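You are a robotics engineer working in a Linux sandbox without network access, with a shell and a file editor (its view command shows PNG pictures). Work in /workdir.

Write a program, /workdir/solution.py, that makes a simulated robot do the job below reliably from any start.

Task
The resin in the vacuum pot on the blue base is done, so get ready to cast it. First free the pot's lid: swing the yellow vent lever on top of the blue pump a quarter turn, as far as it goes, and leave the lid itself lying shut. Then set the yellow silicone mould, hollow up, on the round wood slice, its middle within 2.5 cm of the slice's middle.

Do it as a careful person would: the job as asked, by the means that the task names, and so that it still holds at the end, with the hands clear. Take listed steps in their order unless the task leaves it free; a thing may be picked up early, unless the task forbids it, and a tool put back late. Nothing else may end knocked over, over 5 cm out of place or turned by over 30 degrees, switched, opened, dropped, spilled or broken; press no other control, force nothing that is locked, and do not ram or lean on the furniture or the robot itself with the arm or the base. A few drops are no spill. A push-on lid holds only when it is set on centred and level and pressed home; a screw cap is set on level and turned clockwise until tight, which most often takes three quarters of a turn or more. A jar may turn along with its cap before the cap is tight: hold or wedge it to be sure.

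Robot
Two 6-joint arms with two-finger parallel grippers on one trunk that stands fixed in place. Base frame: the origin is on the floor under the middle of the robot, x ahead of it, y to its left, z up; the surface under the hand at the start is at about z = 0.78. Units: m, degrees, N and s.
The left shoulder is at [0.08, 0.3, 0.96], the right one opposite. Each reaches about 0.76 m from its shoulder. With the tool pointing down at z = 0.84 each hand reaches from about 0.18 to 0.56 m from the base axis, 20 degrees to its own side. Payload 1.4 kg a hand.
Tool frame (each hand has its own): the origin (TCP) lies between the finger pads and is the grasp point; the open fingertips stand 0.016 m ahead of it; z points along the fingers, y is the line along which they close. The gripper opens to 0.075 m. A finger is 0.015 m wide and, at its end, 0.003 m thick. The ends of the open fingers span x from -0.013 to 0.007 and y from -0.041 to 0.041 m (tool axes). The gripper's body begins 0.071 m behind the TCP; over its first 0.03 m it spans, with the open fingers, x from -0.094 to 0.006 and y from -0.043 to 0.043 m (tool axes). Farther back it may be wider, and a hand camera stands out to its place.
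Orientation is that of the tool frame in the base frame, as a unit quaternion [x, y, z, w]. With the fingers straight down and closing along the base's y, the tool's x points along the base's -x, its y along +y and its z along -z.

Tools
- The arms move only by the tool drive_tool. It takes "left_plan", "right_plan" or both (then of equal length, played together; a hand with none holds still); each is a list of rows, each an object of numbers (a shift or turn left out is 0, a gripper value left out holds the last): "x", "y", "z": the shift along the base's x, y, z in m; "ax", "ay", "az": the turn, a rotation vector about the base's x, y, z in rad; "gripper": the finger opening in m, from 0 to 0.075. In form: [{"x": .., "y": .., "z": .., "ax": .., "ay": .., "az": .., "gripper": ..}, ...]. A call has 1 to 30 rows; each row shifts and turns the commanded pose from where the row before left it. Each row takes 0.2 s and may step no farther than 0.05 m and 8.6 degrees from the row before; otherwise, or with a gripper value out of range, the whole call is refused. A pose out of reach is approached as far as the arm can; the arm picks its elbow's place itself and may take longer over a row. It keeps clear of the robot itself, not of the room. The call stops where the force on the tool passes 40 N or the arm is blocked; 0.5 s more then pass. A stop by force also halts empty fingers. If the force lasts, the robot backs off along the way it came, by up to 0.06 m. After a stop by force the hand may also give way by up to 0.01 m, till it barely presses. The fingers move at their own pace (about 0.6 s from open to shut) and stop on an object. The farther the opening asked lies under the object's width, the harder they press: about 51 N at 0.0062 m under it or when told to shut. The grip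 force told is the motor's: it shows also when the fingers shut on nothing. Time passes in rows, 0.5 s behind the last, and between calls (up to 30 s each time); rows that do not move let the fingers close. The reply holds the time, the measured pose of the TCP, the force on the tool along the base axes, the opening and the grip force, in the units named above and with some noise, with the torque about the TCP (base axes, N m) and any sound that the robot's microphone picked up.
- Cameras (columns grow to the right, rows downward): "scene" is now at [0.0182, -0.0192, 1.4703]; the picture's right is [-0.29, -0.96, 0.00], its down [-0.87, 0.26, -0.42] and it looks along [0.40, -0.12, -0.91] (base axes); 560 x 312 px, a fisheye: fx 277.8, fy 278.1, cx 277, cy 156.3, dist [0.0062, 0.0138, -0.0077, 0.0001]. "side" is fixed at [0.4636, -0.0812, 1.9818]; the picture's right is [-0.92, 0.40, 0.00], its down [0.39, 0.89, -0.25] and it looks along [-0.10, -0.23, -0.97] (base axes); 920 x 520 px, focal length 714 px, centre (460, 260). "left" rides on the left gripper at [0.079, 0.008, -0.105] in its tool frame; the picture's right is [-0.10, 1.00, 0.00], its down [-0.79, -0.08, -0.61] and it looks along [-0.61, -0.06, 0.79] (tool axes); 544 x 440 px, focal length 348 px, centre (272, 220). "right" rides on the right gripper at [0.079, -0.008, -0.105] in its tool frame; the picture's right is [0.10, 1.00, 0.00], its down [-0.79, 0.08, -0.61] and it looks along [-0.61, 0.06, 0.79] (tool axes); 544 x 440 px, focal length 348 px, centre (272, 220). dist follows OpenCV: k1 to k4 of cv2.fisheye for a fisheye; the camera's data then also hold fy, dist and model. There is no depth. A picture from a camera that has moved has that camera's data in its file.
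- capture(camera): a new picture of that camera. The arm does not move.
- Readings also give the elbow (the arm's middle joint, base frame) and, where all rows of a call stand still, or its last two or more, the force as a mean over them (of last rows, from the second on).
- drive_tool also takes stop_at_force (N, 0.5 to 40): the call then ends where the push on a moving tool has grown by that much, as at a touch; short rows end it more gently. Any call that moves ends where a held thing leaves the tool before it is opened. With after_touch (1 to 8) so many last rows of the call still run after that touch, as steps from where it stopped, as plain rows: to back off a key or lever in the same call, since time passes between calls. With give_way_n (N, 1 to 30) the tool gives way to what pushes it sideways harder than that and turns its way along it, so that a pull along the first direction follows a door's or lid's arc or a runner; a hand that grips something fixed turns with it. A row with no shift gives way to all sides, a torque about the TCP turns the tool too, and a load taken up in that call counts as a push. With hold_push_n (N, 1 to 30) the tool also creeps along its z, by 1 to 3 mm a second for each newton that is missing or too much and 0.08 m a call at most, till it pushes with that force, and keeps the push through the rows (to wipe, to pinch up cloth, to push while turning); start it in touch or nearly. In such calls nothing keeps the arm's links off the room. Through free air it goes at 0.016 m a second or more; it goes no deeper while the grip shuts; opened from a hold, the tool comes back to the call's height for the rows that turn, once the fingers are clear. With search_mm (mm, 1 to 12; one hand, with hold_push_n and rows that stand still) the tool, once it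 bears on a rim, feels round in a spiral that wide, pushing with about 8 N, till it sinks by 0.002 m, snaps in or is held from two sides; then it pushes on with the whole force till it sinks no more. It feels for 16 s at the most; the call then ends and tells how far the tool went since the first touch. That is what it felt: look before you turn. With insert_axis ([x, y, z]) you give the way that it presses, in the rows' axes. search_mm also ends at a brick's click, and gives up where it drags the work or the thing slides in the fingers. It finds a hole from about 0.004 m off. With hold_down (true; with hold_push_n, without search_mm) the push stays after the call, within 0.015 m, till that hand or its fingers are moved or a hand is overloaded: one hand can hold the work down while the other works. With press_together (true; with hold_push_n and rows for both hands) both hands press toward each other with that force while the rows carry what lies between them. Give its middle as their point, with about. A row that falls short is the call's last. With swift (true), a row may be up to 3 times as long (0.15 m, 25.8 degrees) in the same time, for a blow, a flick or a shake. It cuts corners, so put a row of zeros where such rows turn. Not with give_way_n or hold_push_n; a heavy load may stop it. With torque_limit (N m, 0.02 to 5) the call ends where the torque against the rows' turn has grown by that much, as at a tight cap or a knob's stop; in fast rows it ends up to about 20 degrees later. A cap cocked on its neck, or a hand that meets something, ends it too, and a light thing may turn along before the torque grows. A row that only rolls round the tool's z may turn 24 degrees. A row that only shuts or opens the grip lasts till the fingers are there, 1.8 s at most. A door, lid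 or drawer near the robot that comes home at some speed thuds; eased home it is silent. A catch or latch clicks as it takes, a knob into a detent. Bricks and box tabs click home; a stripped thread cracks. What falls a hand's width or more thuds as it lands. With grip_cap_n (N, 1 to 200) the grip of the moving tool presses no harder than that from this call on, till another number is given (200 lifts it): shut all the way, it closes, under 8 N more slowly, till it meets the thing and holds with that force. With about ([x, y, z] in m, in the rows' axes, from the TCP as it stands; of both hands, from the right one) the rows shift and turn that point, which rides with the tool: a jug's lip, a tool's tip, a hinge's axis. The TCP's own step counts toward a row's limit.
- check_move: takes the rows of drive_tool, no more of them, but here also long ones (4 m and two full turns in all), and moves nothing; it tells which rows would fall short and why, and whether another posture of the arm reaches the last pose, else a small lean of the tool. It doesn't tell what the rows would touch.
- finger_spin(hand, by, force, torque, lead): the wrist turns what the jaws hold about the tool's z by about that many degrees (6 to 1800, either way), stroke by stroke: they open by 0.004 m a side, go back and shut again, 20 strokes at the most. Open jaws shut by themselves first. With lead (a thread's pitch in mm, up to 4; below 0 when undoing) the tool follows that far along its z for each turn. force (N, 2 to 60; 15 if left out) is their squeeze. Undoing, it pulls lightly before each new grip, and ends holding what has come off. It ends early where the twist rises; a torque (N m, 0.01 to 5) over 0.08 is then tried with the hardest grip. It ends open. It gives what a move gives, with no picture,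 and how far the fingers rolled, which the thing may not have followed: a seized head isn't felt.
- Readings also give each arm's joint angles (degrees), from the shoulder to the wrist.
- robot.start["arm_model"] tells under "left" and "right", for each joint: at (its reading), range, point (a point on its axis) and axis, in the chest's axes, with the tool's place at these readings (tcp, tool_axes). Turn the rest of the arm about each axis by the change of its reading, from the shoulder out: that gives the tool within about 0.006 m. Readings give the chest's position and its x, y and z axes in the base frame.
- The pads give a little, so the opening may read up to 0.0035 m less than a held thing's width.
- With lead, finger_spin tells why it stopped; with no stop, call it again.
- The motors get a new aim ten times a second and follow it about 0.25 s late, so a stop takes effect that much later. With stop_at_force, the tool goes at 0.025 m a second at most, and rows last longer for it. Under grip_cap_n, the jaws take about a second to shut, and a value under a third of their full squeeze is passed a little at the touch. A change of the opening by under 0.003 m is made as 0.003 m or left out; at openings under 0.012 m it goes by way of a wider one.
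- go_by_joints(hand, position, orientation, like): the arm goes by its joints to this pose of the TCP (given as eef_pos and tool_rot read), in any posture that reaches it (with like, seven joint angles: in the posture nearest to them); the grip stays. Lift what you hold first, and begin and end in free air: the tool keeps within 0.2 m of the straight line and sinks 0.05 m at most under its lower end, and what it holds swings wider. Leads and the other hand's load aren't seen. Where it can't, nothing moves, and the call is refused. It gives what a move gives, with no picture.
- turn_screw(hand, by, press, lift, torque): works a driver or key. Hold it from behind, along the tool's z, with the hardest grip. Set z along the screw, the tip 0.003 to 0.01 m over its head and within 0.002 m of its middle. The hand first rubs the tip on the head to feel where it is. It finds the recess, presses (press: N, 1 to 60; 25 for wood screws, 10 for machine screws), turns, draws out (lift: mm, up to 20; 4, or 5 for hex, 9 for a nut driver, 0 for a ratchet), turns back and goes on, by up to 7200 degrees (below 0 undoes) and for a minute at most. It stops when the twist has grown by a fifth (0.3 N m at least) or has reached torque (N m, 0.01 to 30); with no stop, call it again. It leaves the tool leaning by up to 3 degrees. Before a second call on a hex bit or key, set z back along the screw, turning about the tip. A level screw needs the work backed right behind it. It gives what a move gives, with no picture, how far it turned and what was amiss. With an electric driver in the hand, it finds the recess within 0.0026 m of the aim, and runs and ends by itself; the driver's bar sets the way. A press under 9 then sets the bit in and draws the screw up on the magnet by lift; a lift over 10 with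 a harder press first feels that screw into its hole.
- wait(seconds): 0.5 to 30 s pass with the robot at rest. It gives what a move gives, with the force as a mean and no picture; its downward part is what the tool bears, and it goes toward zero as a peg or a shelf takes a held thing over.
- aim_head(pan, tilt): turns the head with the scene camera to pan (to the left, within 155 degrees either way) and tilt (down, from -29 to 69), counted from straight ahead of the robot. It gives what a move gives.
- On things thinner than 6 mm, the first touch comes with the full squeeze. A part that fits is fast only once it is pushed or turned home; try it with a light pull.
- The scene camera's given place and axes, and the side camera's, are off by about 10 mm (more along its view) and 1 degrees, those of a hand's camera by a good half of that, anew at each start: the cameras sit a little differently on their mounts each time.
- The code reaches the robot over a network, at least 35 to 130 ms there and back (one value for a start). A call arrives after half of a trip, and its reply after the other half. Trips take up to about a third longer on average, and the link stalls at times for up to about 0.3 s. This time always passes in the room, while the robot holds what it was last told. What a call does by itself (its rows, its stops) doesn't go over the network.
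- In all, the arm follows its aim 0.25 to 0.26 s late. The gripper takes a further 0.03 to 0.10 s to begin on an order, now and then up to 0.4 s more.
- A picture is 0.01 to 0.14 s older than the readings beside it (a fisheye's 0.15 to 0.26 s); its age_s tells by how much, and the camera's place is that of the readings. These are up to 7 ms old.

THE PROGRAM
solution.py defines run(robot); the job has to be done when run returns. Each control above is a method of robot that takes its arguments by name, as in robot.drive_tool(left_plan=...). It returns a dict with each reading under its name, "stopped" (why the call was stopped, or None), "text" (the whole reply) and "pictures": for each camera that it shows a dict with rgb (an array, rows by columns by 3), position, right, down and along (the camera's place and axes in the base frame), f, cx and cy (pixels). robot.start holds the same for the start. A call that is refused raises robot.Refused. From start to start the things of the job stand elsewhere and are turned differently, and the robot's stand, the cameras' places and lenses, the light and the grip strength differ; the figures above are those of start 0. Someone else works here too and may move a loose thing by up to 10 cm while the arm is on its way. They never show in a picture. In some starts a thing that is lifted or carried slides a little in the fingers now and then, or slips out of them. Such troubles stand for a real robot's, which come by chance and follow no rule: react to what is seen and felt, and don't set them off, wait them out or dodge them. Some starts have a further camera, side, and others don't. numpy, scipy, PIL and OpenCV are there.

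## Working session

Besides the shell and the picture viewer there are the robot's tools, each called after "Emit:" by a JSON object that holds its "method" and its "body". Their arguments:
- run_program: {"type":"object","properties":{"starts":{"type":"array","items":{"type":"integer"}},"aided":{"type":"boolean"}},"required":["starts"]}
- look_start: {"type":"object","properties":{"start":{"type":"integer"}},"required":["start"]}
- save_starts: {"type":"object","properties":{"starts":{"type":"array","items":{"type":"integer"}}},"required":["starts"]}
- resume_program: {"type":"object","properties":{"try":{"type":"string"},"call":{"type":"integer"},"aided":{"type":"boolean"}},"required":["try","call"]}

Start 0 reads:
clock: 0.0
left_eef_pos: [0.3989, 0.2998, 0.8858]
left_tool_rot: [0.005, 1.0, 0.003, 0.004]
left_ft_force: [-0.9, -0.9, 0.0]
left_wrist_torque: [-0.05, -0.01, 0.0]
left_finger_gap: 0.075
left_grasp_force: 0.0
left_joint angles: [0.3, 26.7, 0.0, 93.0, 59.8, 90.3, -0.3]
left_elbow: [0.1991, 0.2991, 1.196]
right_eef_pos: [0.1877, -0.6268, 0.8823]
right_tool_rot: [0.001, 1.0, -0.001, -0.005]
right_ft_force: [0.4, 0.1, -1.2]
right_wrist_torque: [-0.01, 0.02, 0.01]
right_finger_gap: 0.075
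right_grasp_force: 0.0
right_joint angles: [-62.0, 24.6, 0.0, 97.1, 58.4, 90.6, -61.9]
right_elbow: [0.1209, -0.4149, 1.1999]
chest position: [0.0, -0.0002, 0.96]
chest axes: [[1.0, 0.0, 0.0], [0.0, 1.0, 0.0], [0.0, 0.0, 1.0]]
head pan, tilt: [-16.6, 65.0]
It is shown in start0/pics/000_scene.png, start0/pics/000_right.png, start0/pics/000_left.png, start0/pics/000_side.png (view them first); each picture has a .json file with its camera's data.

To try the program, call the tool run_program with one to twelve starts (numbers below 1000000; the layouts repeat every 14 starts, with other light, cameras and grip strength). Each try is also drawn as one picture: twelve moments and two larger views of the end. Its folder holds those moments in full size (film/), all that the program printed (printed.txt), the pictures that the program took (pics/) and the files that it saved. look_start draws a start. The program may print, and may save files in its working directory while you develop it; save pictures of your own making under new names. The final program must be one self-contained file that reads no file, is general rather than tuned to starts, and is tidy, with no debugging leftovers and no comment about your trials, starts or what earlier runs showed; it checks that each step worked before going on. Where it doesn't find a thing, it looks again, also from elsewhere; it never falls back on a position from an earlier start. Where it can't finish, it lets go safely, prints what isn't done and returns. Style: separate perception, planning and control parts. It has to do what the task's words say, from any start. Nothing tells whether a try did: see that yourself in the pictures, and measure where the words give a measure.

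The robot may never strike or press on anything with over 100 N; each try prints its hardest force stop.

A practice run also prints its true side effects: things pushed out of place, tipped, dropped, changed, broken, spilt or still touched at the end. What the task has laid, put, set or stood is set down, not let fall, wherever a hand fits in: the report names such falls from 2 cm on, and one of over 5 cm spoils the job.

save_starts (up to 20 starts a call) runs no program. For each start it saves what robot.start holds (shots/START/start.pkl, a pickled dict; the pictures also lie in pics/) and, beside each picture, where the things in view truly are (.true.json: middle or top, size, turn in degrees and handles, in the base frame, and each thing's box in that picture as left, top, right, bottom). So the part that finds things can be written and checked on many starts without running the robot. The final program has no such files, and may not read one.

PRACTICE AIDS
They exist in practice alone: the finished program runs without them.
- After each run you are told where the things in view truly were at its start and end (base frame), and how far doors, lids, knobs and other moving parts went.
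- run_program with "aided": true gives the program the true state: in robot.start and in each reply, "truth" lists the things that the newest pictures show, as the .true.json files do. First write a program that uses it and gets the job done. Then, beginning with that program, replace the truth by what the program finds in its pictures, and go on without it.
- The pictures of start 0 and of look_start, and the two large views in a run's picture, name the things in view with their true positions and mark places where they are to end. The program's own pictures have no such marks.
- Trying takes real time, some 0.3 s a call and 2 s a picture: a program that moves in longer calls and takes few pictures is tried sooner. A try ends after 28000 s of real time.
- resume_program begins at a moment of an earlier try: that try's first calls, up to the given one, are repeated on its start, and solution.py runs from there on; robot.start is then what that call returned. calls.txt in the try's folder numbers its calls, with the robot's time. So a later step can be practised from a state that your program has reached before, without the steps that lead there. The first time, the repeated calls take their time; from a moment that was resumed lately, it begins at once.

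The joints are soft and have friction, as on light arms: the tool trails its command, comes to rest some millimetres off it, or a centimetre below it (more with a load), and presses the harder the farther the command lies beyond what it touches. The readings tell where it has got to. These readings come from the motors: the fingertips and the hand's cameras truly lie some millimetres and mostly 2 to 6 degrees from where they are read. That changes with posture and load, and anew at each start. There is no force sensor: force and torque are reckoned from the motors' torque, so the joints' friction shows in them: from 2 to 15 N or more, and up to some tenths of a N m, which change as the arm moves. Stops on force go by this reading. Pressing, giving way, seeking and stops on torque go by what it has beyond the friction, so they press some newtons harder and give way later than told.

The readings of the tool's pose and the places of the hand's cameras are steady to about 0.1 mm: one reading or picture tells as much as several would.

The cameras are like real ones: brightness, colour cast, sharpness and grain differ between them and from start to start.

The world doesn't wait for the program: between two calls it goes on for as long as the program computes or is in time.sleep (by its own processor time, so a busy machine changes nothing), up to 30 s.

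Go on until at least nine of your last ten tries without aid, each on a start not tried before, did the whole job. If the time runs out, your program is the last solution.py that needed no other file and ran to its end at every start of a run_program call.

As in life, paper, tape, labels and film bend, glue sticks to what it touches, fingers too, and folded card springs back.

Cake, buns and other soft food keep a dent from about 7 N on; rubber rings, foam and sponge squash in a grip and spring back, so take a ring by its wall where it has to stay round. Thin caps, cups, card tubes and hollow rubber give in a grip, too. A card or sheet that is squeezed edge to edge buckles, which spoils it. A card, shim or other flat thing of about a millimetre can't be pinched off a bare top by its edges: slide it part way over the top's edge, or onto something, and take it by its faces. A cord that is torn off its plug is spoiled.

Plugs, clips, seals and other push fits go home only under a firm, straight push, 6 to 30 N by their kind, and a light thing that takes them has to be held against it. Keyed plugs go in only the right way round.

```bash
cd /workdir; ls -laR . | head -50; cat start0/pics/*.json; nproc; python3 -c "import cv2, scipy, numpy; print(cv2.__version__, scipy.__version__, numpy.__version__)"; python3 --version
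```

```text
.:
total 16
drwxr-xr-x  4 agent agent 4096 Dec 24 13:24 .
drwxr-xr-x 22 root  root  4096 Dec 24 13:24 ..
drwxr-xr-x  2 agent agent 4096 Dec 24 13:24 pics
drwxr-xr-x  3 agent agent 4096 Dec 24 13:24 start0

./pics:
total 8
drwxr-xr-x 2 agent agent 4096 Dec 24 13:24 .
drwxr-xr-x 4 agent agent 4096 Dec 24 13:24 ..

./start0:
total 12
drwxr-xr-x 3 agent agent 4096 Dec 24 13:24 .
drwxr-xr-x 4 agent agent 4096 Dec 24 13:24 ..
drwxr-xr-x 2 agent agent 4096 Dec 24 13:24 pics

./start0/pics:
total 1688
drwxr-xr-x 2 agent agent   4096 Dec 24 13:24 .
drwxr-xr-x 3 agent agent   4096 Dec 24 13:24 ..
-rw-r--r-- 1 agent agent    197 Jan  1  1970 000_left.json
-rw-r--r-- 1 agent agent 355406 Jan  1  1970 000_left.png
-rw-r--r-- 1 agent agent    197 Jan  1  1970 000_right.json
-rw-r--r-- 1 agent agent 330756 Jan  1  1970 000_right.png
-rw-r--r-- 1 agent agent    275 Jan  1  1970 000_scene.json
-rw-r--r-- 1 agent agent 241553 Jan  1  1970 000_scene.png
-rw-r--r-- 1 agent agent    196 Jan  1  1970 000_side.json
-rw-r--r-- 1 agent agent 773450 Jan  1  1970 000_side.png
{"position": [0.3193, 0.307, 0.9908], "right": [0.1086, 0.9941, 0.0058], "down": [0.7814, -0.089, 0.6177], "along": [0.6145, -0.0625, -0.7864], "f": 347.8, "cx": 272.0, "cy": 220.0, "age_s": 0.126}{"position": [0.1088, -0.634, 0.9882], "right": [-0.0959, 0.9953, -0.0025], "down": [0.7935, 0.078, 0.6036], "along": [0.601, 0.0558, -0.7973], "f": 347.8, "cx": 272.0, "cy": 220.0, "age_s": 0.103}{"position": [0.0182, -0.0192, 1.4703], "right": [-0.2864, -0.9581, 0.0], "down": [-0.8685, 0.2596, -0.4223], "along": [0.4046, -0.121, -0.9065], "f": 277.8, "cx": 277.0, "cy": 156.3, "fy": 278.1, "dist": [0.0062, 0.0138, -0.0077, 0.0001], "model": "fisheye", "age_s": 0.175}{"position": [0.4636, -0.0812, 1.9818], "right": [-0.9155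, 0.4023, 0.0], "down": [0.39, 0.8873, -0.2461], "along": [-0.099, -0.2253, -0.9693], "f": 714.3, "cx": 460.0, "cy": 260.0, "age_s": 0.103}2
4.12.0 1.16.1 2.3.5
Python 3.13.15
```

View /workdir/start0/pics/000_scene.png

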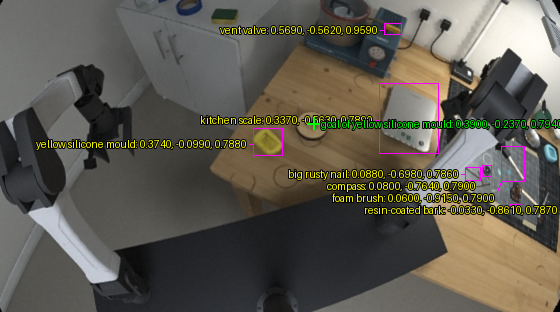

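View /workdir/start0/pics/000_side.png

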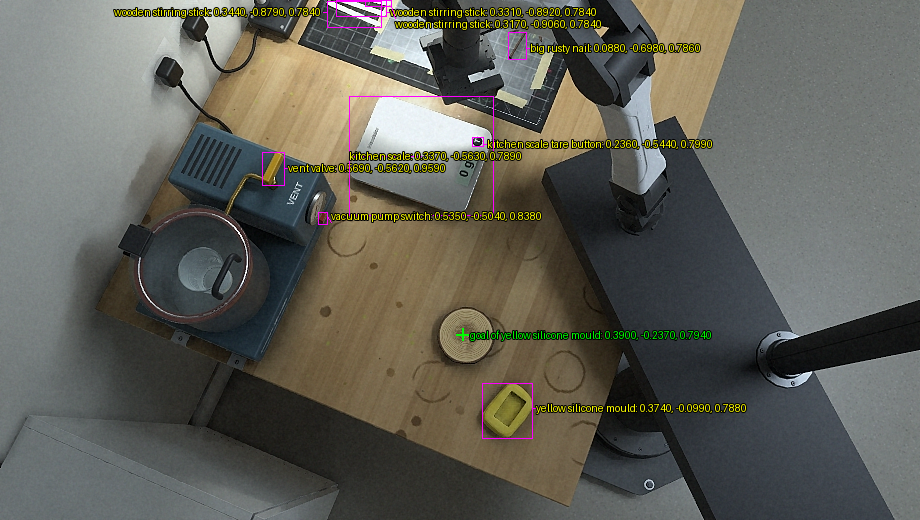

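View /workdir/start0/pics/000_left.png

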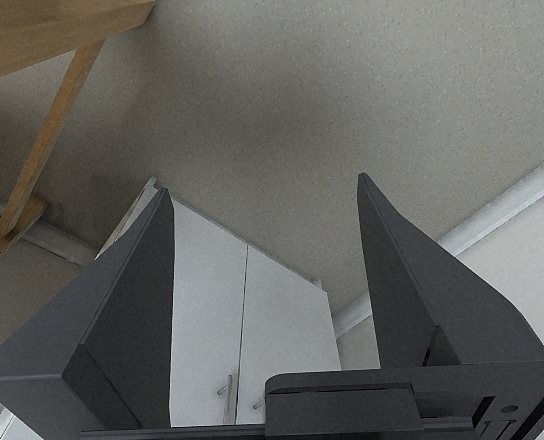

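View /workdir/start0/pics/000_right.png

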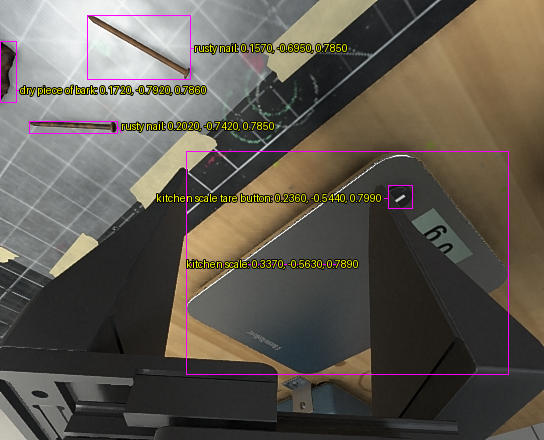

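Emit:
{"method": "save_starts", "body": {"starts": [0,1,2,3,4,5,6,7,8,9,10,11,12,13,14,15,16,17,18,19]}}

```text
shots/0: start.pkl, pics/000_scene.true.json, pics/000_right.true.json, pics/000_left.true.json, pics/000_side.true.json
shots/1: start.pkl, pics/000_scene.true.json, pics/000_right.true.json, pics/000_left.true.json, pics/000_side.true.json
shots/2: start.pkl, pics/000_scene.true.json, pics/000_right.true.json, pics/000_left.true.json, pics/000_side.true.json
shots/3: start.pkl, pics/000_scene.true.json, pics/000_right.true.json, pics/000_left.true.json, pics/000_side.true.json
shots/4: start.pkl, pics/000_scene.true.json, pics/000_right.true.json, pics/000_left.true.json, pics/000_side.true.json
shots/5: start.pkl, pics/000_scene.true.json, pics/000_right.true.json, pics/000_left.true.json, pics/000_side.true.json
shots/6: start.pkl, pics/000_scene.true.json, pics/000_right.true.json, pics/000_left.true.json, pics/000_side.true.json
shots/7: start.pkl, pics/000_scene.true.json, pics/000_right.true.json, pics/000_left.true.json, pics/000_side.true.json
shots/8: start.pkl, pics/000_scene.true.json, pics/000_right.true.json, pics/000_left.true.json, pics/000_side.true.json
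shots/9: start.pkl, pics/000_scene.true.json, pics/000_right.true.json, pics/000_left.true.json, pics/000_side.true.json
shots/10: start.pkl, pics/000_scene.true.json, pics/000_right.true.json, pics/000_left.true.json, pics/000_side.true.json
shots/11: start.pkl, pics/000_scene.true.json, pics/000_right.true.json, pics/000_left.true.json, pics/000_side.true.json
shots/12: start.pkl, pics/000_scene.true.json, pics/000_right.true.json, pics/000_left.true.json, pics/000_side.true.json
shots/13: start.pkl, pics/000_scene.true.json, pics/000_right.true.json, pics/000_left.true.json, pics/000_side.true.json
shots/14: start.pkl, pics/000_scene.true.json, pics/000_right.true.json, pics/000_left.true.json, pics/000_side.true.json
shots/15: start.pkl, pics/000_scene.true.json, pics/000_right.true.json, pics/000_left.true.json, pics/000_side.true.json
shots/16: start.pkl, pics/000_scene.true.json, pics/000_right.true.json, pics/000_left.true.json, pics/000_side.true.json
shots/17: start.pkl, pics/000_scene.true.json, pics/000_right.true.json, pics/000_left.true.json, pics/000_side.true.json
shots/18: start.pkl, pics/000_scene.true.json, pics/000_right.true.json, pics/000_left.true.json, pics/000_side.true.json
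shots/19: start.pkl, pics/000_scene.true.json, pics/000_right.true.json, pics/000_left.true.json, pics/000_side.true.json
```

```bash
cd /workdir; ls shots/0 shots/0/pics; cat shots/0/pics/000_scene.true.json; echo; cat shots/0/pics/000_side.true.json; python3 -c "
import pickle,pprint
d=pickle.load(open('shots/0/start.pkl','rb'))
for k,v in d.items():
    if k=='pictures':
        for c,p in v.items(): print(c,{a:(b if a!='rgb' else b.shape) for a,b in p.items()})
    else: print(k, repr(v))
"
```

```text
shots/0:
pics
start.pkl

shots/0/pics:
000_left.json
000_left.png
000_left.true.json
000_right.json
000_right.png
000_right.true.json
000_scene.json
000_scene.png
000_scene.true.json
000_side.json
000_side.png
000_side.true.json
{"time_s": 0.0, "things": [{"name": "vent valve", "centre": [0.569, -0.562, 0.959], "handles": [[0.564, -0.567, 0.96]], "moves": "turns", "axis": [0.0, 0.0, -1.0], "pivot": [0.581, -0.55, 0.951], "now": 0.0, "shut_open": [0.0, 90.0], "box": [384, 23, 401, 34]}, {"name": "yellow silicone mould", "centre": [0.374, -0.099, 0.788], "size": [0.061, 0.084, 0.016], "yaw": -60.0, "tilt": 0, "foot_top_z": [0.78, 0.796], "box": [253, 128, 282, 155]}, {"name": "large wood slice face", "top": [0.39, -0.237, 0.794], "size": [0.052, 0.052], "yaw": 168.0}, {"name": "rusty nail", "centre": [0.157, -0.695, 0.785], "size": [0.052, 0.006, 0.006], "yaw": -118.0, "tilt": 2, "foot_top_z": [0.781, 0.789]}, {"name": "kitchen scale tare button", "centre": [0.236, -0.544, 0.799], "handles": [[0.236, -0.544, 0.801]], "moves": "slides", "axis": [0.0, 0.0, -1.0], "now": -0.0, "shut_open": [0.0, 0.002]}, {"name": "rusty nail", "centre": [0.202, -0.742, 0.785], "size": [0.05, 0.006, 0.006], "yaw": -90.0, "tilt": 2, "foot_top_z": [0.781, 0.789]}, {"name": "big rusty nail",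 "centre": [0.088, -0.698, 0.786], "size": [0.064, 0.008, 0.008], "yaw": -142.0, "tilt": 2, "foot_top_z": [0.781, 0.791], "box": [465, 167, 480, 180]}, {"name": "kitchen scale", "centre": [0.337, -0.563, 0.789], "size": [0.17, 0.22, 0.018], "yaw": -133.0, "tilt": 0, "foot_top_z": [0.78, 0.798], "box": [379, 83, 438, 153]}, {"name": "dry piece of bark", "centre": [0.172, -0.792, 0.786], "size": [0.044, 0.07, 0.007], "yaw": -135.0, "tilt": 0, "foot_top_z": [0.783, 0.79]}, {"name": "compass", "centre": [0.08, -0.764, 0.79], "size": [0.035, 0.04, 0.01], "yaw": -118.0, "tilt": 8, "foot_top_z": [0.782, 0.798], "box": [482, 165, 491, 176]}, {"name": "wooden stirring stick", "centre": [0.344, -0.879, 0.784], "size": [0.114, 0.01, 0.002], "yaw": -49.0, "tilt": 0, "foot_top_z": [0.783, 0.785]}, {"name": "foam brush", "centre": [0.06, -0.915, 0.79], "size": [0.145, 0.026, 0.016], "yaw": -166.0, "tilt": 2, "foot_top_z": [0.78, 0.8], "box": [501, 146, 524, 181]}, {"name": "wooden stirring stick", "centre": [0.331, -0.892, 0.784], "size": [0.114, 0.01, 0.002], "yaw": -44.0, "tilt": 0, "foot_top_z": [0.783, 0.785]}, {"name": "wooden stirring stick", "centre": [0.317, -0.906, 0.784], "size": [0.114, 0.01, 0.002], "yaw": -39.0, "tilt": 0, "foot_top_z": [0.783, 0.785]}, {"name": "resin-coated bark", "centre": [-0.033, -0.861, 0.787], "size": [0.05, 0.08, 0.008], "yaw": -135.0, "tilt": 0, "foot_top_z": [0.783, 0.791], "box": [509, 181, 521, 204]}, {"name": "vacuum pump switch", "centre": [0.535, -0.504, 0.838], "handles": [[0.533, -0.501, 0.837]], "moves": "turns", "axis": [0.71, 0.71, 0.0], "pivot": [0.537, -0.506, 0.838], "now": -14.0, "shut_open": [-14.0, 14.0]}]}
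{"time_s": 0.0, "things": [{"name": "vent valve", "centre": [0.569, -0.562, 0.959], "handles": [[0.564, -0.567, 0.96]], "moves": "turns", "axis": [0.0, 0.0, -1.0], "pivot": [0.581, -0.55, 0.951], "now": 0.0, "shut_open": [0.0, 90.0], "box": [262, 152, 284, 185]}, {"name": "yellow silicone mould", "centre": [0.374, -0.099, 0.788], "size": [0.061, 0.084, 0.016], "yaw": -60.0, "tilt": 0, "foot_top_z": [0.78, 0.796], "box": [482, 383, 532, 438]}, {"name": "large wood slice face", "top": [0.39, -0.237, 0.794], "size": [0.052, 0.052], "yaw": 168.0}, {"name": "rusty nail", "centre": [0.157, -0.695, 0.785], "size": [0.052, 0.006, 0.006], "yaw": -118.0, "tilt": 2, "foot_top_z": [0.781, 0.789]}, {"name": "kitchen scale tare button", "centre": [0.236, -0.544, 0.799], "handles": [[0.236, -0.544, 0.801]], "moves": "slides", "axis": [0.0, 0.0, -1.0], "now": -0.0, "shut_open": [0.0, 0.002], "box": [472, 137, 483, 146]}, {"name": "rusty nail", "centre": [0.202, -0.742, 0.785], "size": [0.05, 0.006, 0.006], "yaw": -90.0, "tilt": 2, "foot_top_z": [0.781, 0.789]}, {"name": "big rusty nail", "centre": [0.088, -0.698, 0.786], "size": [0.064, 0.008, 0.008], "yaw": -142.0, "tilt": 2, "foot_top_z": [0.781, 0.791], "box": [508, 32, 526, 59]}, {"name": "kitchen scale", "centre": [0.337, -0.563, 0.789], "size": [0.17, 0.22, 0.018], "yaw": -133.0, "tilt": 0, "foot_top_z": [0.78, 0.798], "box": [349, 96, 493, 215]}, {"name": "dry piece of bark", "centre": [0.172, -0.792, 0.786], "size": [0.044, 0.07, 0.007], "yaw": -135.0, "tilt": 0, "foot_top_z": [0.783, 0.79]}, {"name": "compass", "centre": [0.08, -0.764, 0.79], "size": [0.035, 0.04, 0.01], "yaw": -118.0, "tilt": 8, "foot_top_z": [0.782, 0.798]}, {"name": "wooden stirring stick", "centre": [0.344, -0.879, 0.784], "size": [0.114, 0.01, 0.002], "yaw":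 -49.0, "tilt": 0, "foot_top_z": [0.783, 0.785], "box": [327, 1, 381, 27]}, {"name": "foam brush", "centre": [0.06, -0.915, 0.79], "size": [0.145, 0.026, 0.016], "yaw": -166.0, "tilt": 2, "foot_top_z": [0.78, 0.8]}, {"name": "wooden stirring stick", "centre": [0.331, -0.892, 0.784], "size": [0.114, 0.01, 0.002], "yaw": -44.0, "tilt": 0, "foot_top_z": [0.783, 0.785], "box": [336, 0, 386, 16]}, {"name": "wooden stirring stick", "centre": [0.317, -0.906, 0.784], "size": [0.114, 0.01, 0.002], "yaw": -39.0, "tilt": 0, "foot_top_z": [0.783, 0.785], "box": [365, 0, 391, 6]}, {"name": "resin-coated bark", "centre": [-0.033, -0.861, 0.787], "size": [0.05, 0.08, 0.008], "yaw": -135.0, "tilt": 0, "foot_top_z": [0.783, 0.791]}, {"name": "vacuum pump switch", "centre": [0.535, -0.504, 0.838], "handles": [[0.533, -0.501, 0.837]], "moves": "turns", "axis": [0.71, 0.71, 0.0], "pivot": [0.537, -0.506, 0.838], "now": -14.0, "shut_open": [-14.0, 14.0], "box": [318, 212, 327, 224]}]}stopped None
text 'clock: 0.0\nleft_eef_pos: [0.3989, 0.2998, 0.8858]\nleft_tool_rot: [0.005, 1.0, 0.003, 0.004]\nleft_ft_force: [-0.9, -0.9, 0.0]\nleft_wrist_torque: [-0.05, -0.01, 0.0]\nleft_finger_gap: 0.075\nleft_grasp_force: 0.0\nleft_joint angles: [0.3, 26.7, 0.0, 93.0, 59.8, 90.3, -0.3]\nleft_elbow: [0.1991, 0.2991, 1.196]\nright_eef_pos: [0.1877, -0.6268, 0.8823]\nright_tool_rot: [0.001, 1.0, -0.001, -0.005]\nright_ft_force: [0.4, 0.1, -1.2]\nright_wrist_torque: [-0.01, 0.02, 0.01]\nright_finger_gap: 0.075\nright_grasp_force: 0.0\nright_joint angles: [-62.0, 24.6, 0.0, 97.1, 58.4, 90.6, -61.9]\nright_elbow: [0.1209, -0.4149, 1.1999]\nchest position: [0.0, -0.0002, 0.96]\nchest axes: [[1.0, 0.0, 0.0], [0.0, 1.0, 0.0], [0.0, 0.0, 1.0]]\nhead pan, tilt: [-16.6, 65.0]'
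clock 0.0
left_eef_pos [0.3989, 0.2998, 0.8858]
left_tool_rot [0.005, 1.0, 0.003, 0.004]
left_ft_force [-0.9, -0.9, 0.0]
left_wrist_torque [-0.05, -0.01, 0.0]
left_finger_gap 0.075
left_grasp_force 0.0
left_joint angles [0.3, 26.7, 0.0, 93.0, 59.8, 90.3, -0.3]
left_elbow [0.1991, 0.2991, 1.196]
right_eef_pos [0.1877, -0.6268, 0.8823]
right_tool_rot [0.001, 1.0, -0.001, -0.005]
right_ft_force [0.4, 0.1, -1.2]
right_wrist_torque [-0.01, 0.02, 0.01]
right_finger_gap 0.075
right_grasp_force 0.0
right_joint angles [-62.0, 24.6, 0.0, 97.1, 58.4, 90.6, -61.9]
right_elbow [0.1209, -0.4149, 1.1999]
chest position [0.0, -0.0002, 0.96]
chest axes [[1.0, 0.0, 0.0], [0.0, 1.0, 0.0], [0.0, 0.0, 1.0]]
head pan, tilt [-16.6, 65.0]
scene {'position': array([ 0.0182, -0.0192,  1.4703]), 'right': array([-0.2864, -0.9581,  0.    ]), 'down': array([-0.8685,  0.2596, -0.4223]), 'along': array([ 0.4046, -0.121 , -0.9065]), 'f': 277.8, 'cx': 277.0, 'cy': 156.3, 'fy': 278.1, 'dist': array([ 0.0062,  0.0138, -0.0077,  0.0001]), 'model': 'fisheye', 'age_s': 0.175, 'rgb': (312, 560, 3)}
right {'position': array([ 0.1088, -0.634 ,  0.9882]), 'right': array([-0.0959,  0.9953, -0.0025]), 'down': array([0.7935, 0.078 , 0.6036]), 'along': array([ 0.601 ,  0.0558, -0.7973]), 'f': 347.8, 'cx': 272.0, 'cy': 220.0, 'age_s': 0.103, 'rgb': (440, 544, 3)}
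left {'position': array([0.3193, 0.307 , 0.9908]), 'right': array([0.1086, 0.9941, 0.0058]), 'down': array([ 0.7814, -0.089 ,  0.6177]), 'along': array([ 0.6145, -0.0625, -0.7864]), 'f': 347.8, 'cx': 272.0, 'cy': 220.0, 'age_s': 0.126, 'rgb': (440, 544, 3)}
side {'position': array([ 0.4636, -0.0812,  1.9818]), 'right': array([-0.9155,  0.4023,  0.    ]), 'down': array([ 0.39  ,  0.8873, -0.2461]), 'along': array([-0.099 , -0.2253, -0.9693]), 'f': 714.3, 'cx': 460.0, 'cy': 260.0, 'age_s': 0.103, 'rgb': (520, 920, 3)}
arm_model {'left': {'at': [0.27, 26.69, 0.0, 93.02, 59.84, 90.34, -0.33], 'range': [[-148.0, 173.0], [-88.0, 118.0], [0.0, 0.0], [2.0, 175.0], [-88.0, 88.0], [2.0, 178.0], [-118.0, 118.0]], 'point': [[0.06, 0.3, -0.0409], [0.08, 0.2999, 0.0], [0.08, 0.2999, 0.0], [0.1986, 0.2993, 0.2359], [0.4411, 0.2982, 0.1666], [0.4812, 0.298, 0.0929], [0.442, 0.2984, 0.0573]], 'axis': [[0.0, 0.0, -1.0], [0.0047, 1.0, 0.0], [0.0, 0.0, 0.0], [0.0047, 1.0, 0.0], [0.0047, 1.0, 0.0], [1.0, -0.0047, 0.0079], [-0.0079, -0.0058, 1.0]], 'slides': [False, False, False, False, False, False, False], 'tcp': [0.399, 0.2997, -0.0741], 'tool_axes': [[-0.9999, 0.0104, -0.0079], [0.0104, 0.9999, 0.0059], [0.0079, 0.0058, -1.0]]}, 'right': {'at': [-62.01, 24.63, 0.0, 97.12, 58.38, 90.57, -61.95], 'range': [[-148.0, 173.0], [-88.0, 118.0], [0.0, 0.0], [2.0, 175.0], [-88.0, 88.0], [2.0, 178.0], [-118.0, 118.0]], 'point': [[0.06, -0.3, -0.0409], [0.0694, -0.3176, 0.0], [0.0694, -0.3176, 0.0], [0.121, -0.4148, 0.24], [0.2336, -0.6267, 0.162], [0.252, -0.6614, 0.088], [0.2332, -0.6266, 0.0527]], 'axis': [[0.0, 0.0, 1.0], [0.8831, 0.4692, 0.0], [0.0, 0.0, 0.0], [0.8831, 0.4692, 0.0], [0.8831, 0.4692, 0.0], [-0.4692, 0.8831, 0.0024], [-0.0099, -0.0026, -0.9999]], 'slides': [False, False, False, False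, False, False, False], 'tcp': [0.1879, -0.6269, -0.0778], 'tool_axes': [[-1.0, 0.0011, 0.0099], [0.0011, 1.0, -0.0026], [-0.0099, -0.0026, -0.9999]]}}
```

```bash
cd /workdir; mkdir -p dev; cat > dev/summ.py <<'E'
import pickle, json, sys, numpy as np, cv2
for s in range(20):
    d=pickle.load(open(f'shots/{s}/start.pkl','rb'))
    t={}
    for c in d['pictures']:
        for th in json.load(open(f'shots/{s}/pics/000_{c}.true.json'))['things']:
            if th['name'] not in t or (c=='scene'): t[th['name']]=th
    v=t.get('vent valve'); m=t.get('yellow silicone mould'); w=t.get('large wood slice face')
    print(s,list(d['pictures']),'L',d['left_eef_pos'],'R',d['right_eef_pos'],d['head pan, tilt'], d['chest position'])
    if v:
        dd=np.array(v['handles'][0])-v['pivot']
        print('   valve',v['pivot'],v['handles'],v['axis'],v['now'],'dir',round(np.degrees(np.arctan2(dd[1],dd[0]))), 'box' in v)
    print('   mould',m and (m['centre'],m['size'],m['yaw'],m['tilt'],m['foot_top_z'],'box' in m), 'slice',w and (w['top'],w['size']))
ims=[]
for s in range(20):
    d=pickle.load(open(f'shots/{s}/start.pkl','rb'))
    im=d['pictures']['scene']['rgb'][:,:,::-1].copy()
    cv2.putText(im,str(s),(5,20),0,0.7,(0,255,0),2)
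    ims.append(im)
for k in range(2):
    a=ims[k*9:(k+1)*9]
    cv2.imwrite(f'dev/m{k}.png',np.vstack([np.hstack(a[i*3:i*3+3]) for i in range(3)]))
E
python3 dev/summ.py
```

```text
0 ['scene', 'right', 'left', 'side'] L [0.3989, 0.2998, 0.8858] R [0.1877, -0.6268, 0.8823] [-16.6, 65.0] [0.0, -0.0002, 0.96]
   valve [0.581, -0.55, 0.951] [[0.564, -0.567, 0.96]] [0.0, 0.0, -1.0] 0.0 dir -135 True
   mould ([0.374, -0.099, 0.788], [0.061, 0.084, 0.016], -60.0, 0, [0.78, 0.796], True) slice ([0.39, -0.237, 0.794], [0.052, 0.052])
1 ['scene', 'right', 'left', 'side'] L [0.1882, 0.6275, 0.8871] R [0.3977, -0.2999, 0.8842] [39.7, 48.8] [-0.0, 0.0001, 0.9601]
   valve [0.528, 0.7, 0.951] [[0.552, 0.7, 0.96]] [0.0, 0.0, -1.0] 0.0 dir 0 True
   mould ([0.381, 0.172, 0.788], [0.061, 0.084, 0.016], -136.0, 0, [0.78, 0.796], True) slice ([0.294, 0.327, 0.794], [0.052, 0.052])
2 ['scene', 'right', 'left', 'side'] L [0.3966, 0.2985, 0.8842] R [0.1882, -0.6279, 0.8812] [-36.0, 51.7] [0.0002, 0.0001, 0.96]
   valve [0.546, -0.585, 0.951] [[0.529, -0.602, 0.96]] [0.0, 0.0, -1.0] 0.0 dir -135 True
   mould ([0.299, -0.016, 0.788], [0.061, 0.084, 0.016], 121.0, 0, [0.78, 0.796], True) slice ([0.363, -0.168, 0.794], [0.052, 0.052])
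3 ['scene', 'right', 'left', 'side'] L [0.3967, 0.3008, 0.8862] R [0.398, -0.3004, 0.885] [41.1, 51.6] [0.0002, -0.0001, 0.96]
   valve [0.75, 0.022, 0.951] [[0.75, -0.002, 0.96]] [0.0, 0.0, -1.0] 0.0 dir -90 True
   mould ([0.23, 0.075, 0.788], [0.061, 0.084, 0.016], 70.0, 0, [0.78, 0.796], True) slice ([0.247, 0.209, 0.794], [0.052, 0.052])
4 ['scene', 'right', 'left', 'side'] L [0.3937, 0.2996, 0.8899] R [0.394, -0.3005, 0.8851] [36.0, 68.8] [0.0001, -0.0002, 0.96]
   valve [0.75, 0.022, 0.951] [[0.75, -0.002, 0.96]] [0.0, 0.0, -1.0] 0.0 dir -90 True
   mould ([0.333, 0.123, 0.788], [0.061, 0.084, 0.016], 78.0, 0, [0.78, 0.796], True) slice ([0.527, 0.14, 0.794], [0.052, 0.052])
5 ['scene', 'right', 'left', 'side'] L [0.3983, 0.2996, 0.8854] R [0.3974, -0.2975, 0.8843] [12.4, 65.6] [0.0001, 0.0001, 0.9599]
   valve [0.75, 0.022, 0.951] [[0.75, -0.002, 0.96]] [0.0, 0.0, -1.0] 0.0 dir -90 True
   mould ([0.323, 0.018, 0.788], [0.061, 0.084, 0.016], -161.0, 0, [0.78, 0.796], True) slice ([0.393, 0.15, 0.794], [0.052, 0.052])
6 ['scene', 'right', 'left', 'side'] L [0.3985, 0.3031, 0.8851] R [0.3968, -0.3026, 0.8843] [29.2, 46.6] [0.0002, 0.0, 0.9601]
   valve [0.75, 0.022, 0.951] [[0.75, -0.002, 0.96]] [0.0, 0.0, -1.0] 0.0 dir -90 True
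   mould ([0.261, 0.126, 0.788], [0.061, 0.084, 0.016], 102.0, 0, [0.78, 0.796], True) slice ([0.391, 0.081, 0.794], [0.052, 0.052])
7 ['scene', 'right', 'left', 'side'] L [0.3969, 0.2997, 0.8847] R [0.1884, -0.6276, 0.8817] [-54.3, 68.6] [0.0002, 0.0, 0.9601]
   valve [0.581, -0.55, 0.951] [[0.564, -0.567, 0.96]] [0.0, 0.0, -1.0] 0.0 dir -135 True
   mould ([0.255, -0.141, 0.788], [0.061, 0.084, 0.016], -124.0, 0, [0.78, 0.796], True) slice ([0.42, -0.194, 0.794], [0.052, 0.052])
8 ['scene', 'right', 'left', 'side'] L [0.3973, 0.2999, 0.8862] R [0.3982, -0.3001, 0.8857] [-13.9, 44.5] [0.0, -0.0001, 0.96]
   valve [0.75, 0.022, 0.951] [[0.75, -0.002, 0.96]] [0.0, 0.0, -1.0] 0.0 dir -90 True
   mould ([0.362, 0.184, 0.788], [0.061, 0.084, 0.016], -111.0, 0, [0.78, 0.796], True) slice ([0.548, 0.14, 0.794], [0.052, 0.052])
9 ['scene', 'right', 'left', 'side'] L [0.3987, 0.2986, 0.8844] R [0.1884, -0.627, 0.8814] [1.4, 63.9] [-0.0001, -0.0001, 0.96]
   valve [0.546, -0.515, 0.951] [[0.529, -0.532, 0.96]] [0.0, 0.0, -1.0] 0.0 dir -135 True
   mould ([0.288, 0.034, 0.788], [0.061, 0.084, 0.016], 133.0, 0, [0.78, 0.796], True) slice ([0.4, -0.156, 0.794], [0.052, 0.052])
10 ['scene', 'right', 'left', 'side'] L [0.3991, 0.2998, 0.8852] R [0.3968, -0.3008, 0.8844] [32.9, 43.9] [-0.0001, -0.0, 0.96]
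   valve [0.75, 0.072, 0.951] [[0.75, 0.048, 0.96]] [0.0, 0.0, -1.0] 0.0 dir -90 True
   mould ([0.231, 0.275, 0.788], [0.061, 0.084, 0.016], -137.0, 0, [0.78, 0.796], True) slice ([0.394, 0.23, 0.794], [0.052, 0.052])
11 ['scene', 'right', 'left', 'side'] L [0.3979, 0.2984, 0.8845] R [0.1885, -0.6272, 0.8816] [-53.9, 38.5] [-0.0001, 0.0001, 0.96]
   valve [0.546, -0.585, 0.951] [[0.529, -0.602, 0.96]] [0.0, 0.0, -1.0] 0.0 dir -135 True
   mould ([0.235, -0.183, 0.788], [0.061, 0.084, 0.016], 152.0, 0, [0.78, 0.796], True) slice ([0.359, -0.261, 0.794], [0.052, 0.052])
12 ['scene', 'right', 'left', 'side'] L [0.3978, 0.2991, 0.8858] R [0.3954, -0.3007, 0.8848] [43.6, 57.0] [-0.0, -0.0002, 0.96]
   valve [0.75, 0.072, 0.951] [[0.75, 0.048, 0.96]] [0.0, 0.0, -1.0] 0.0 dir -90 True
   mould ([0.302, 0.163, 0.788], [0.061, 0.084, 0.016], 162.0, 0, [0.78, 0.796], True) slice ([0.415, 0.19, 0.794], [0.052, 0.052])
13 ['scene', 'right', 'left', 'side'] L [0.3981, 0.2973, 0.8848] R [0.188, -0.6269, 0.8815] [-35.7, 63.2] [-0.0001, 0.0001, 0.9599]
   valve [0.617, -0.515, 0.951] [[0.6, -0.532, 0.96]] [0.0, 0.0, -1.0] 0.0 dir -135 True
   mould ([0.475, -0.044, 0.788], [0.061, 0.084, 0.016], 99.0, 0, [0.78, 0.796], True) slice ([0.356, -0.121, 0.794], [0.052, 0.052])
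14 ['scene', 'right', 'left', 'side'] L [0.3986, 0.2987, 0.8859] R [0.188, -0.6267, 0.8818] [-57.4, 61.1] [0.0001, -0.0001, 0.96]
   valve [0.581, -0.55, 0.951] [[0.564, -0.567, 0.96]] [0.0, 0.0, -1.0] 0.0 dir -135 True
   mould ([0.374, -0.099, 0.788], [0.061, 0.084, 0.016], -60.0, 0, [0.78, 0.796], True) slice ([0.39, -0.237, 0.794], [0.052, 0.052])
15 ['scene', 'right', 'left', 'side'] L [0.1894, 0.6269, 0.8879] R [0.3975, -0.3002, 0.8843] [60.1, 66.6] [-0.0001, 0.0, 0.9602]
   valve [0.528, 0.7, 0.951] [[0.552, 0.7, 0.96]] [0.0, 0.0, -1.0] 0.0 dir 0 True
   mould ([0.381, 0.172, 0.788], [0.061, 0.084, 0.016], -136.0, 0, [0.78, 0.796], True) slice ([0.294, 0.327, 0.794], [0.052, 0.052])
16 ['scene', 'right', 'left', 'side'] L [0.3966, 0.2999, 0.8841] R [0.1884, -0.6278, 0.8812] [-38.6, 65.8] [0.0, 0.0, 0.9598]
   valve [0.546, -0.585, 0.951] [[0.529, -0.602, 0.96]] [0.0, 0.0, -1.0] 0.0 dir -135 True
   mould ([0.299, -0.016, 0.788], [0.061, 0.084, 0.016], 121.0, 0, [0.78, 0.796], True) slice ([0.363, -0.168, 0.794], [0.052, 0.052])
17 ['scene', 'right', 'left', 'side'] L [0.3963, 0.3004, 0.8859] R [0.3979, -0.3002, 0.885] [-14.5, 68.0] [-0.0, -0.0, 0.9602]
   valve [0.75, 0.022, 0.951] [[0.75, -0.002, 0.96]] [0.0, 0.0, -1.0] 0.0 dir -90 True
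   mould ([0.23, 0.075, 0.788], [0.061, 0.084, 0.016], 70.0, 0, [0.78, 0.796], True) slice ([0.247, 0.209, 0.794], [0.052, 0.052])
18 ['scene', 'right', 'left', 'side'] L [0.3938, 0.3023, 0.89] R [0.3949, -0.3018, 0.8848] [32.5, 68.1] [0.0, 0.0002, 0.9599]
   valve [0.75, 0.022, 0.951] [[0.75, -0.002, 0.96]] [0.0, 0.0, -1.0] 0.0 dir -90 True
   mould ([0.333, 0.123, 0.788], [0.061, 0.084, 0.016], 78.0, 0, [0.78, 0.796], True) slice ([0.527, 0.14, 0.794], [0.052, 0.052])
19 ['scene', 'right', 'left', 'side'] L [0.3986, 0.3004, 0.8857] R [0.3974, -0.3028, 0.8843] [-6.7, 48.8] [-0.0001, -0.0, 0.9599]
   valve [0.75, 0.022, 0.951] [[0.75, -0.002, 0.96]] [0.0, 0.0, -1.0] 0.0 dir -90 True
   mould ([0.323, 0.018, 0.788], [0.061, 0.084, 0.016], -161.0, 0, [0.78, 0.796], True) slice ([0.393, 0.15, 0.794], [0.052, 0.052])
```

View /workdir/dev/m0.png

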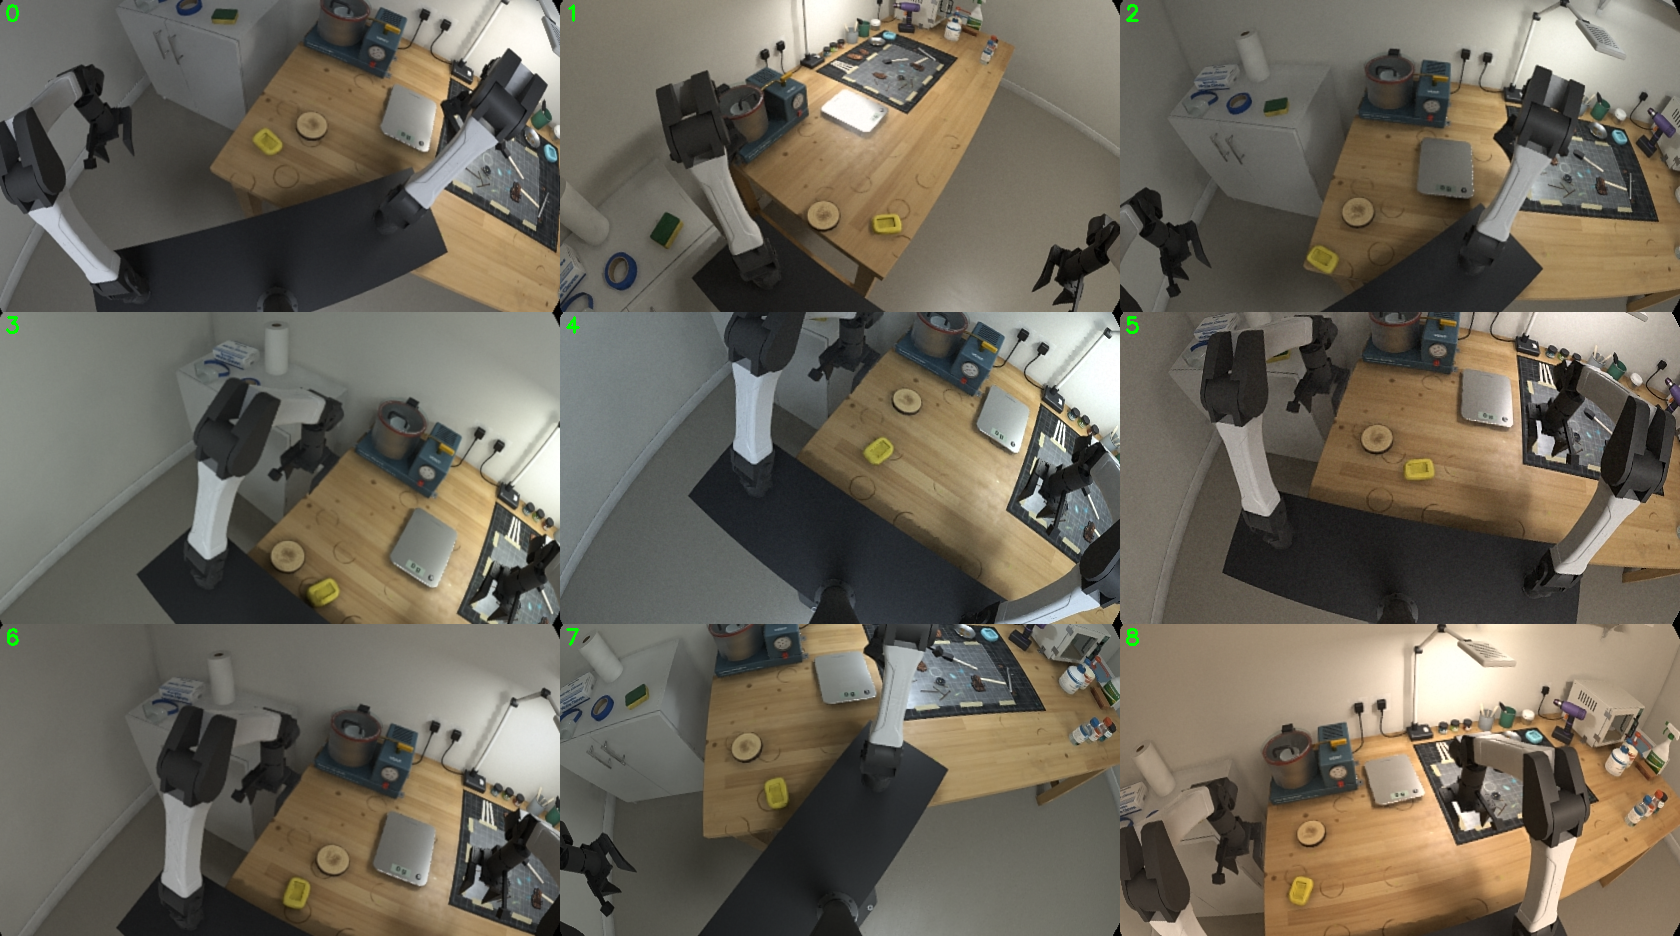

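View /workdir/dev/m1.png

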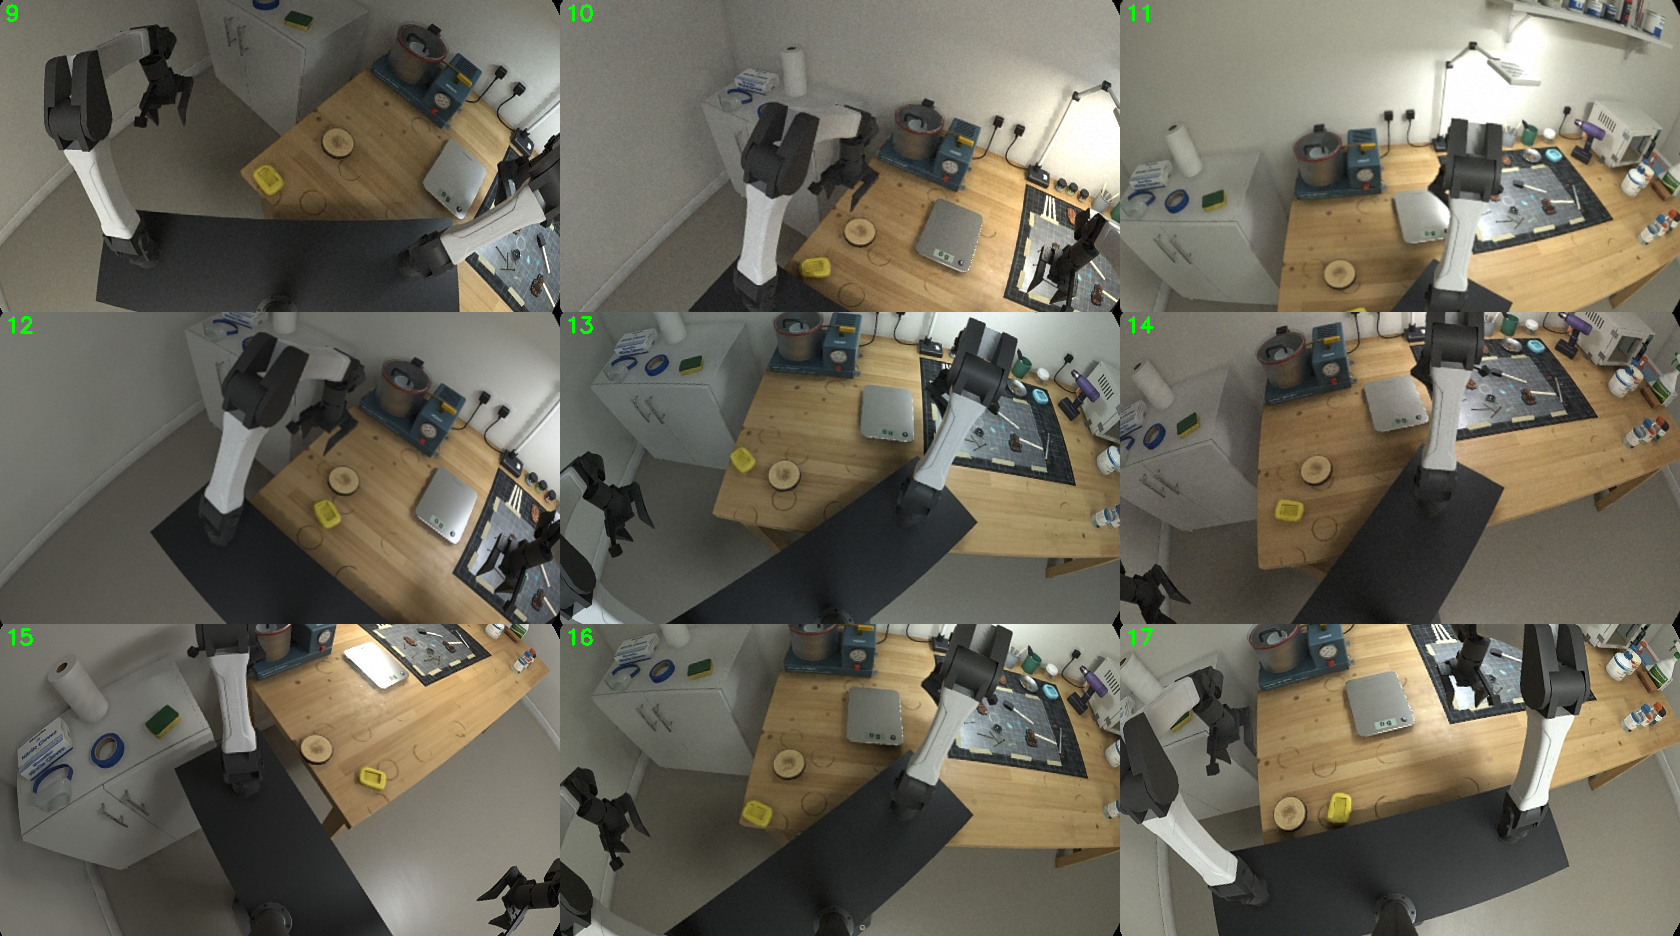

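```bash
cd /workdir; cat > dev/side.py <<'E'
import pickle, json, sys, numpy as np, cv2
ims=[];cr=[]
for s in range(20):
    d=pickle.load(open(f'shots/{s}/start.pkl','rb'))
    im=d['pictures']['side']['rgb'][:,:,::-1].copy()
    print(s,d['pictures']['side']['position'],d['pictures']['side']['along'])
    t=[th for th in json.load(open(f'shots/{s}/pics/000_side.true.json'))['things'] if th['name']=='vent valve']
    if t and 'box' in t[0]:
        b=t[0]['box'];cx,cy=(b[0]+b[2])//2,(b[1]+b[3])//2
        c=cv2.getRectSubPix(im,(130,130),(cx,cy)); cr.append(cv2.resize(c,None,fx=3,fy=3,interpolation=cv2.INTER_CUBIC))
    cv2.putText(im,str(s),(5,30),0,1,(0,255,0),2)
    ims.append(cv2.resize(im,None,fx=.6,fy=.6,interpolation=cv2.INTER_AREA))
a=ims[:12]
cv2.imwrite(f'dev/m0.png',np.vstack([np.hstack(a[i*3:i*3+3]) for i in range(4)]))
cv2.imwrite(f'dev/m1.png',np.vstack([np.hstack(cr[i*4:i*4+4]) for i in range(2)]))
E
python3 dev/side.py
```

```text
0 [ 0.4636 -0.0812  1.9818] [-0.099  -0.2253 -0.9693]
1 [ 0.1832 -0.139   1.9609] [ 0.2631  0.3373 -0.9039]
2 [0.2814 0.0109 1.9459] [ 0.0334 -0.2395 -0.9703]
3 [ 0.3154 -0.2127  1.8595] [ 0.0839  0.1914 -0.9779]
4 [ 0.251  -0.1528  1.8131] [ 0.2108  0.2297 -0.9502]
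5 [0.1265 0.0761 1.794 ] [ 0.376  -0.0926 -0.922 ]
6 [0.253  0.0119 1.8652] [ 0.1841 -0.0133 -0.9828]
7 [ 0.2857 -0.3747  1.9755] [ 0.1713  0.196  -0.9655]
8 [ 0.302  -0.0971  1.8142] [ 0.1623  0.1695 -0.9721]
9 [0.0479 0.017  1.8875] [ 0.3412 -0.1335 -0.9305]
10 [0.2994 0.0624 1.8797] [ 0.0818 -0.0541 -0.9952]
11 [ 0.0889 -0.1081  1.9461] [ 0.2929 -0.0662 -0.9538]
12 [0.2806 0.0303 1.8487] [ 0.1675 -0.0397 -0.9851]
13 [ 0.3338 -0.4258  1.9785] [ 0.1382  0.251  -0.9581]
14 [ 0.0707 -0.3013  1.9492] [ 0.3417  0.0776 -0.9366]
15 [0.1831 0.1657 2.0189] [ 0.2327  0.0711 -0.9699]
16 [ 0.3182 -0.0128  1.9535] [-0.0042 -0.2575 -0.9663]
17 [0.2388 0.03   1.8773] [ 0.1793 -0.0312 -0.9833]
18 [0.2712 0.0643 1.8287] [ 0.1947 -0.0871 -0.977 ]
19 [0.2858 0.0389 1.8372] [ 0.1944 -0.0604 -0.9791]
```

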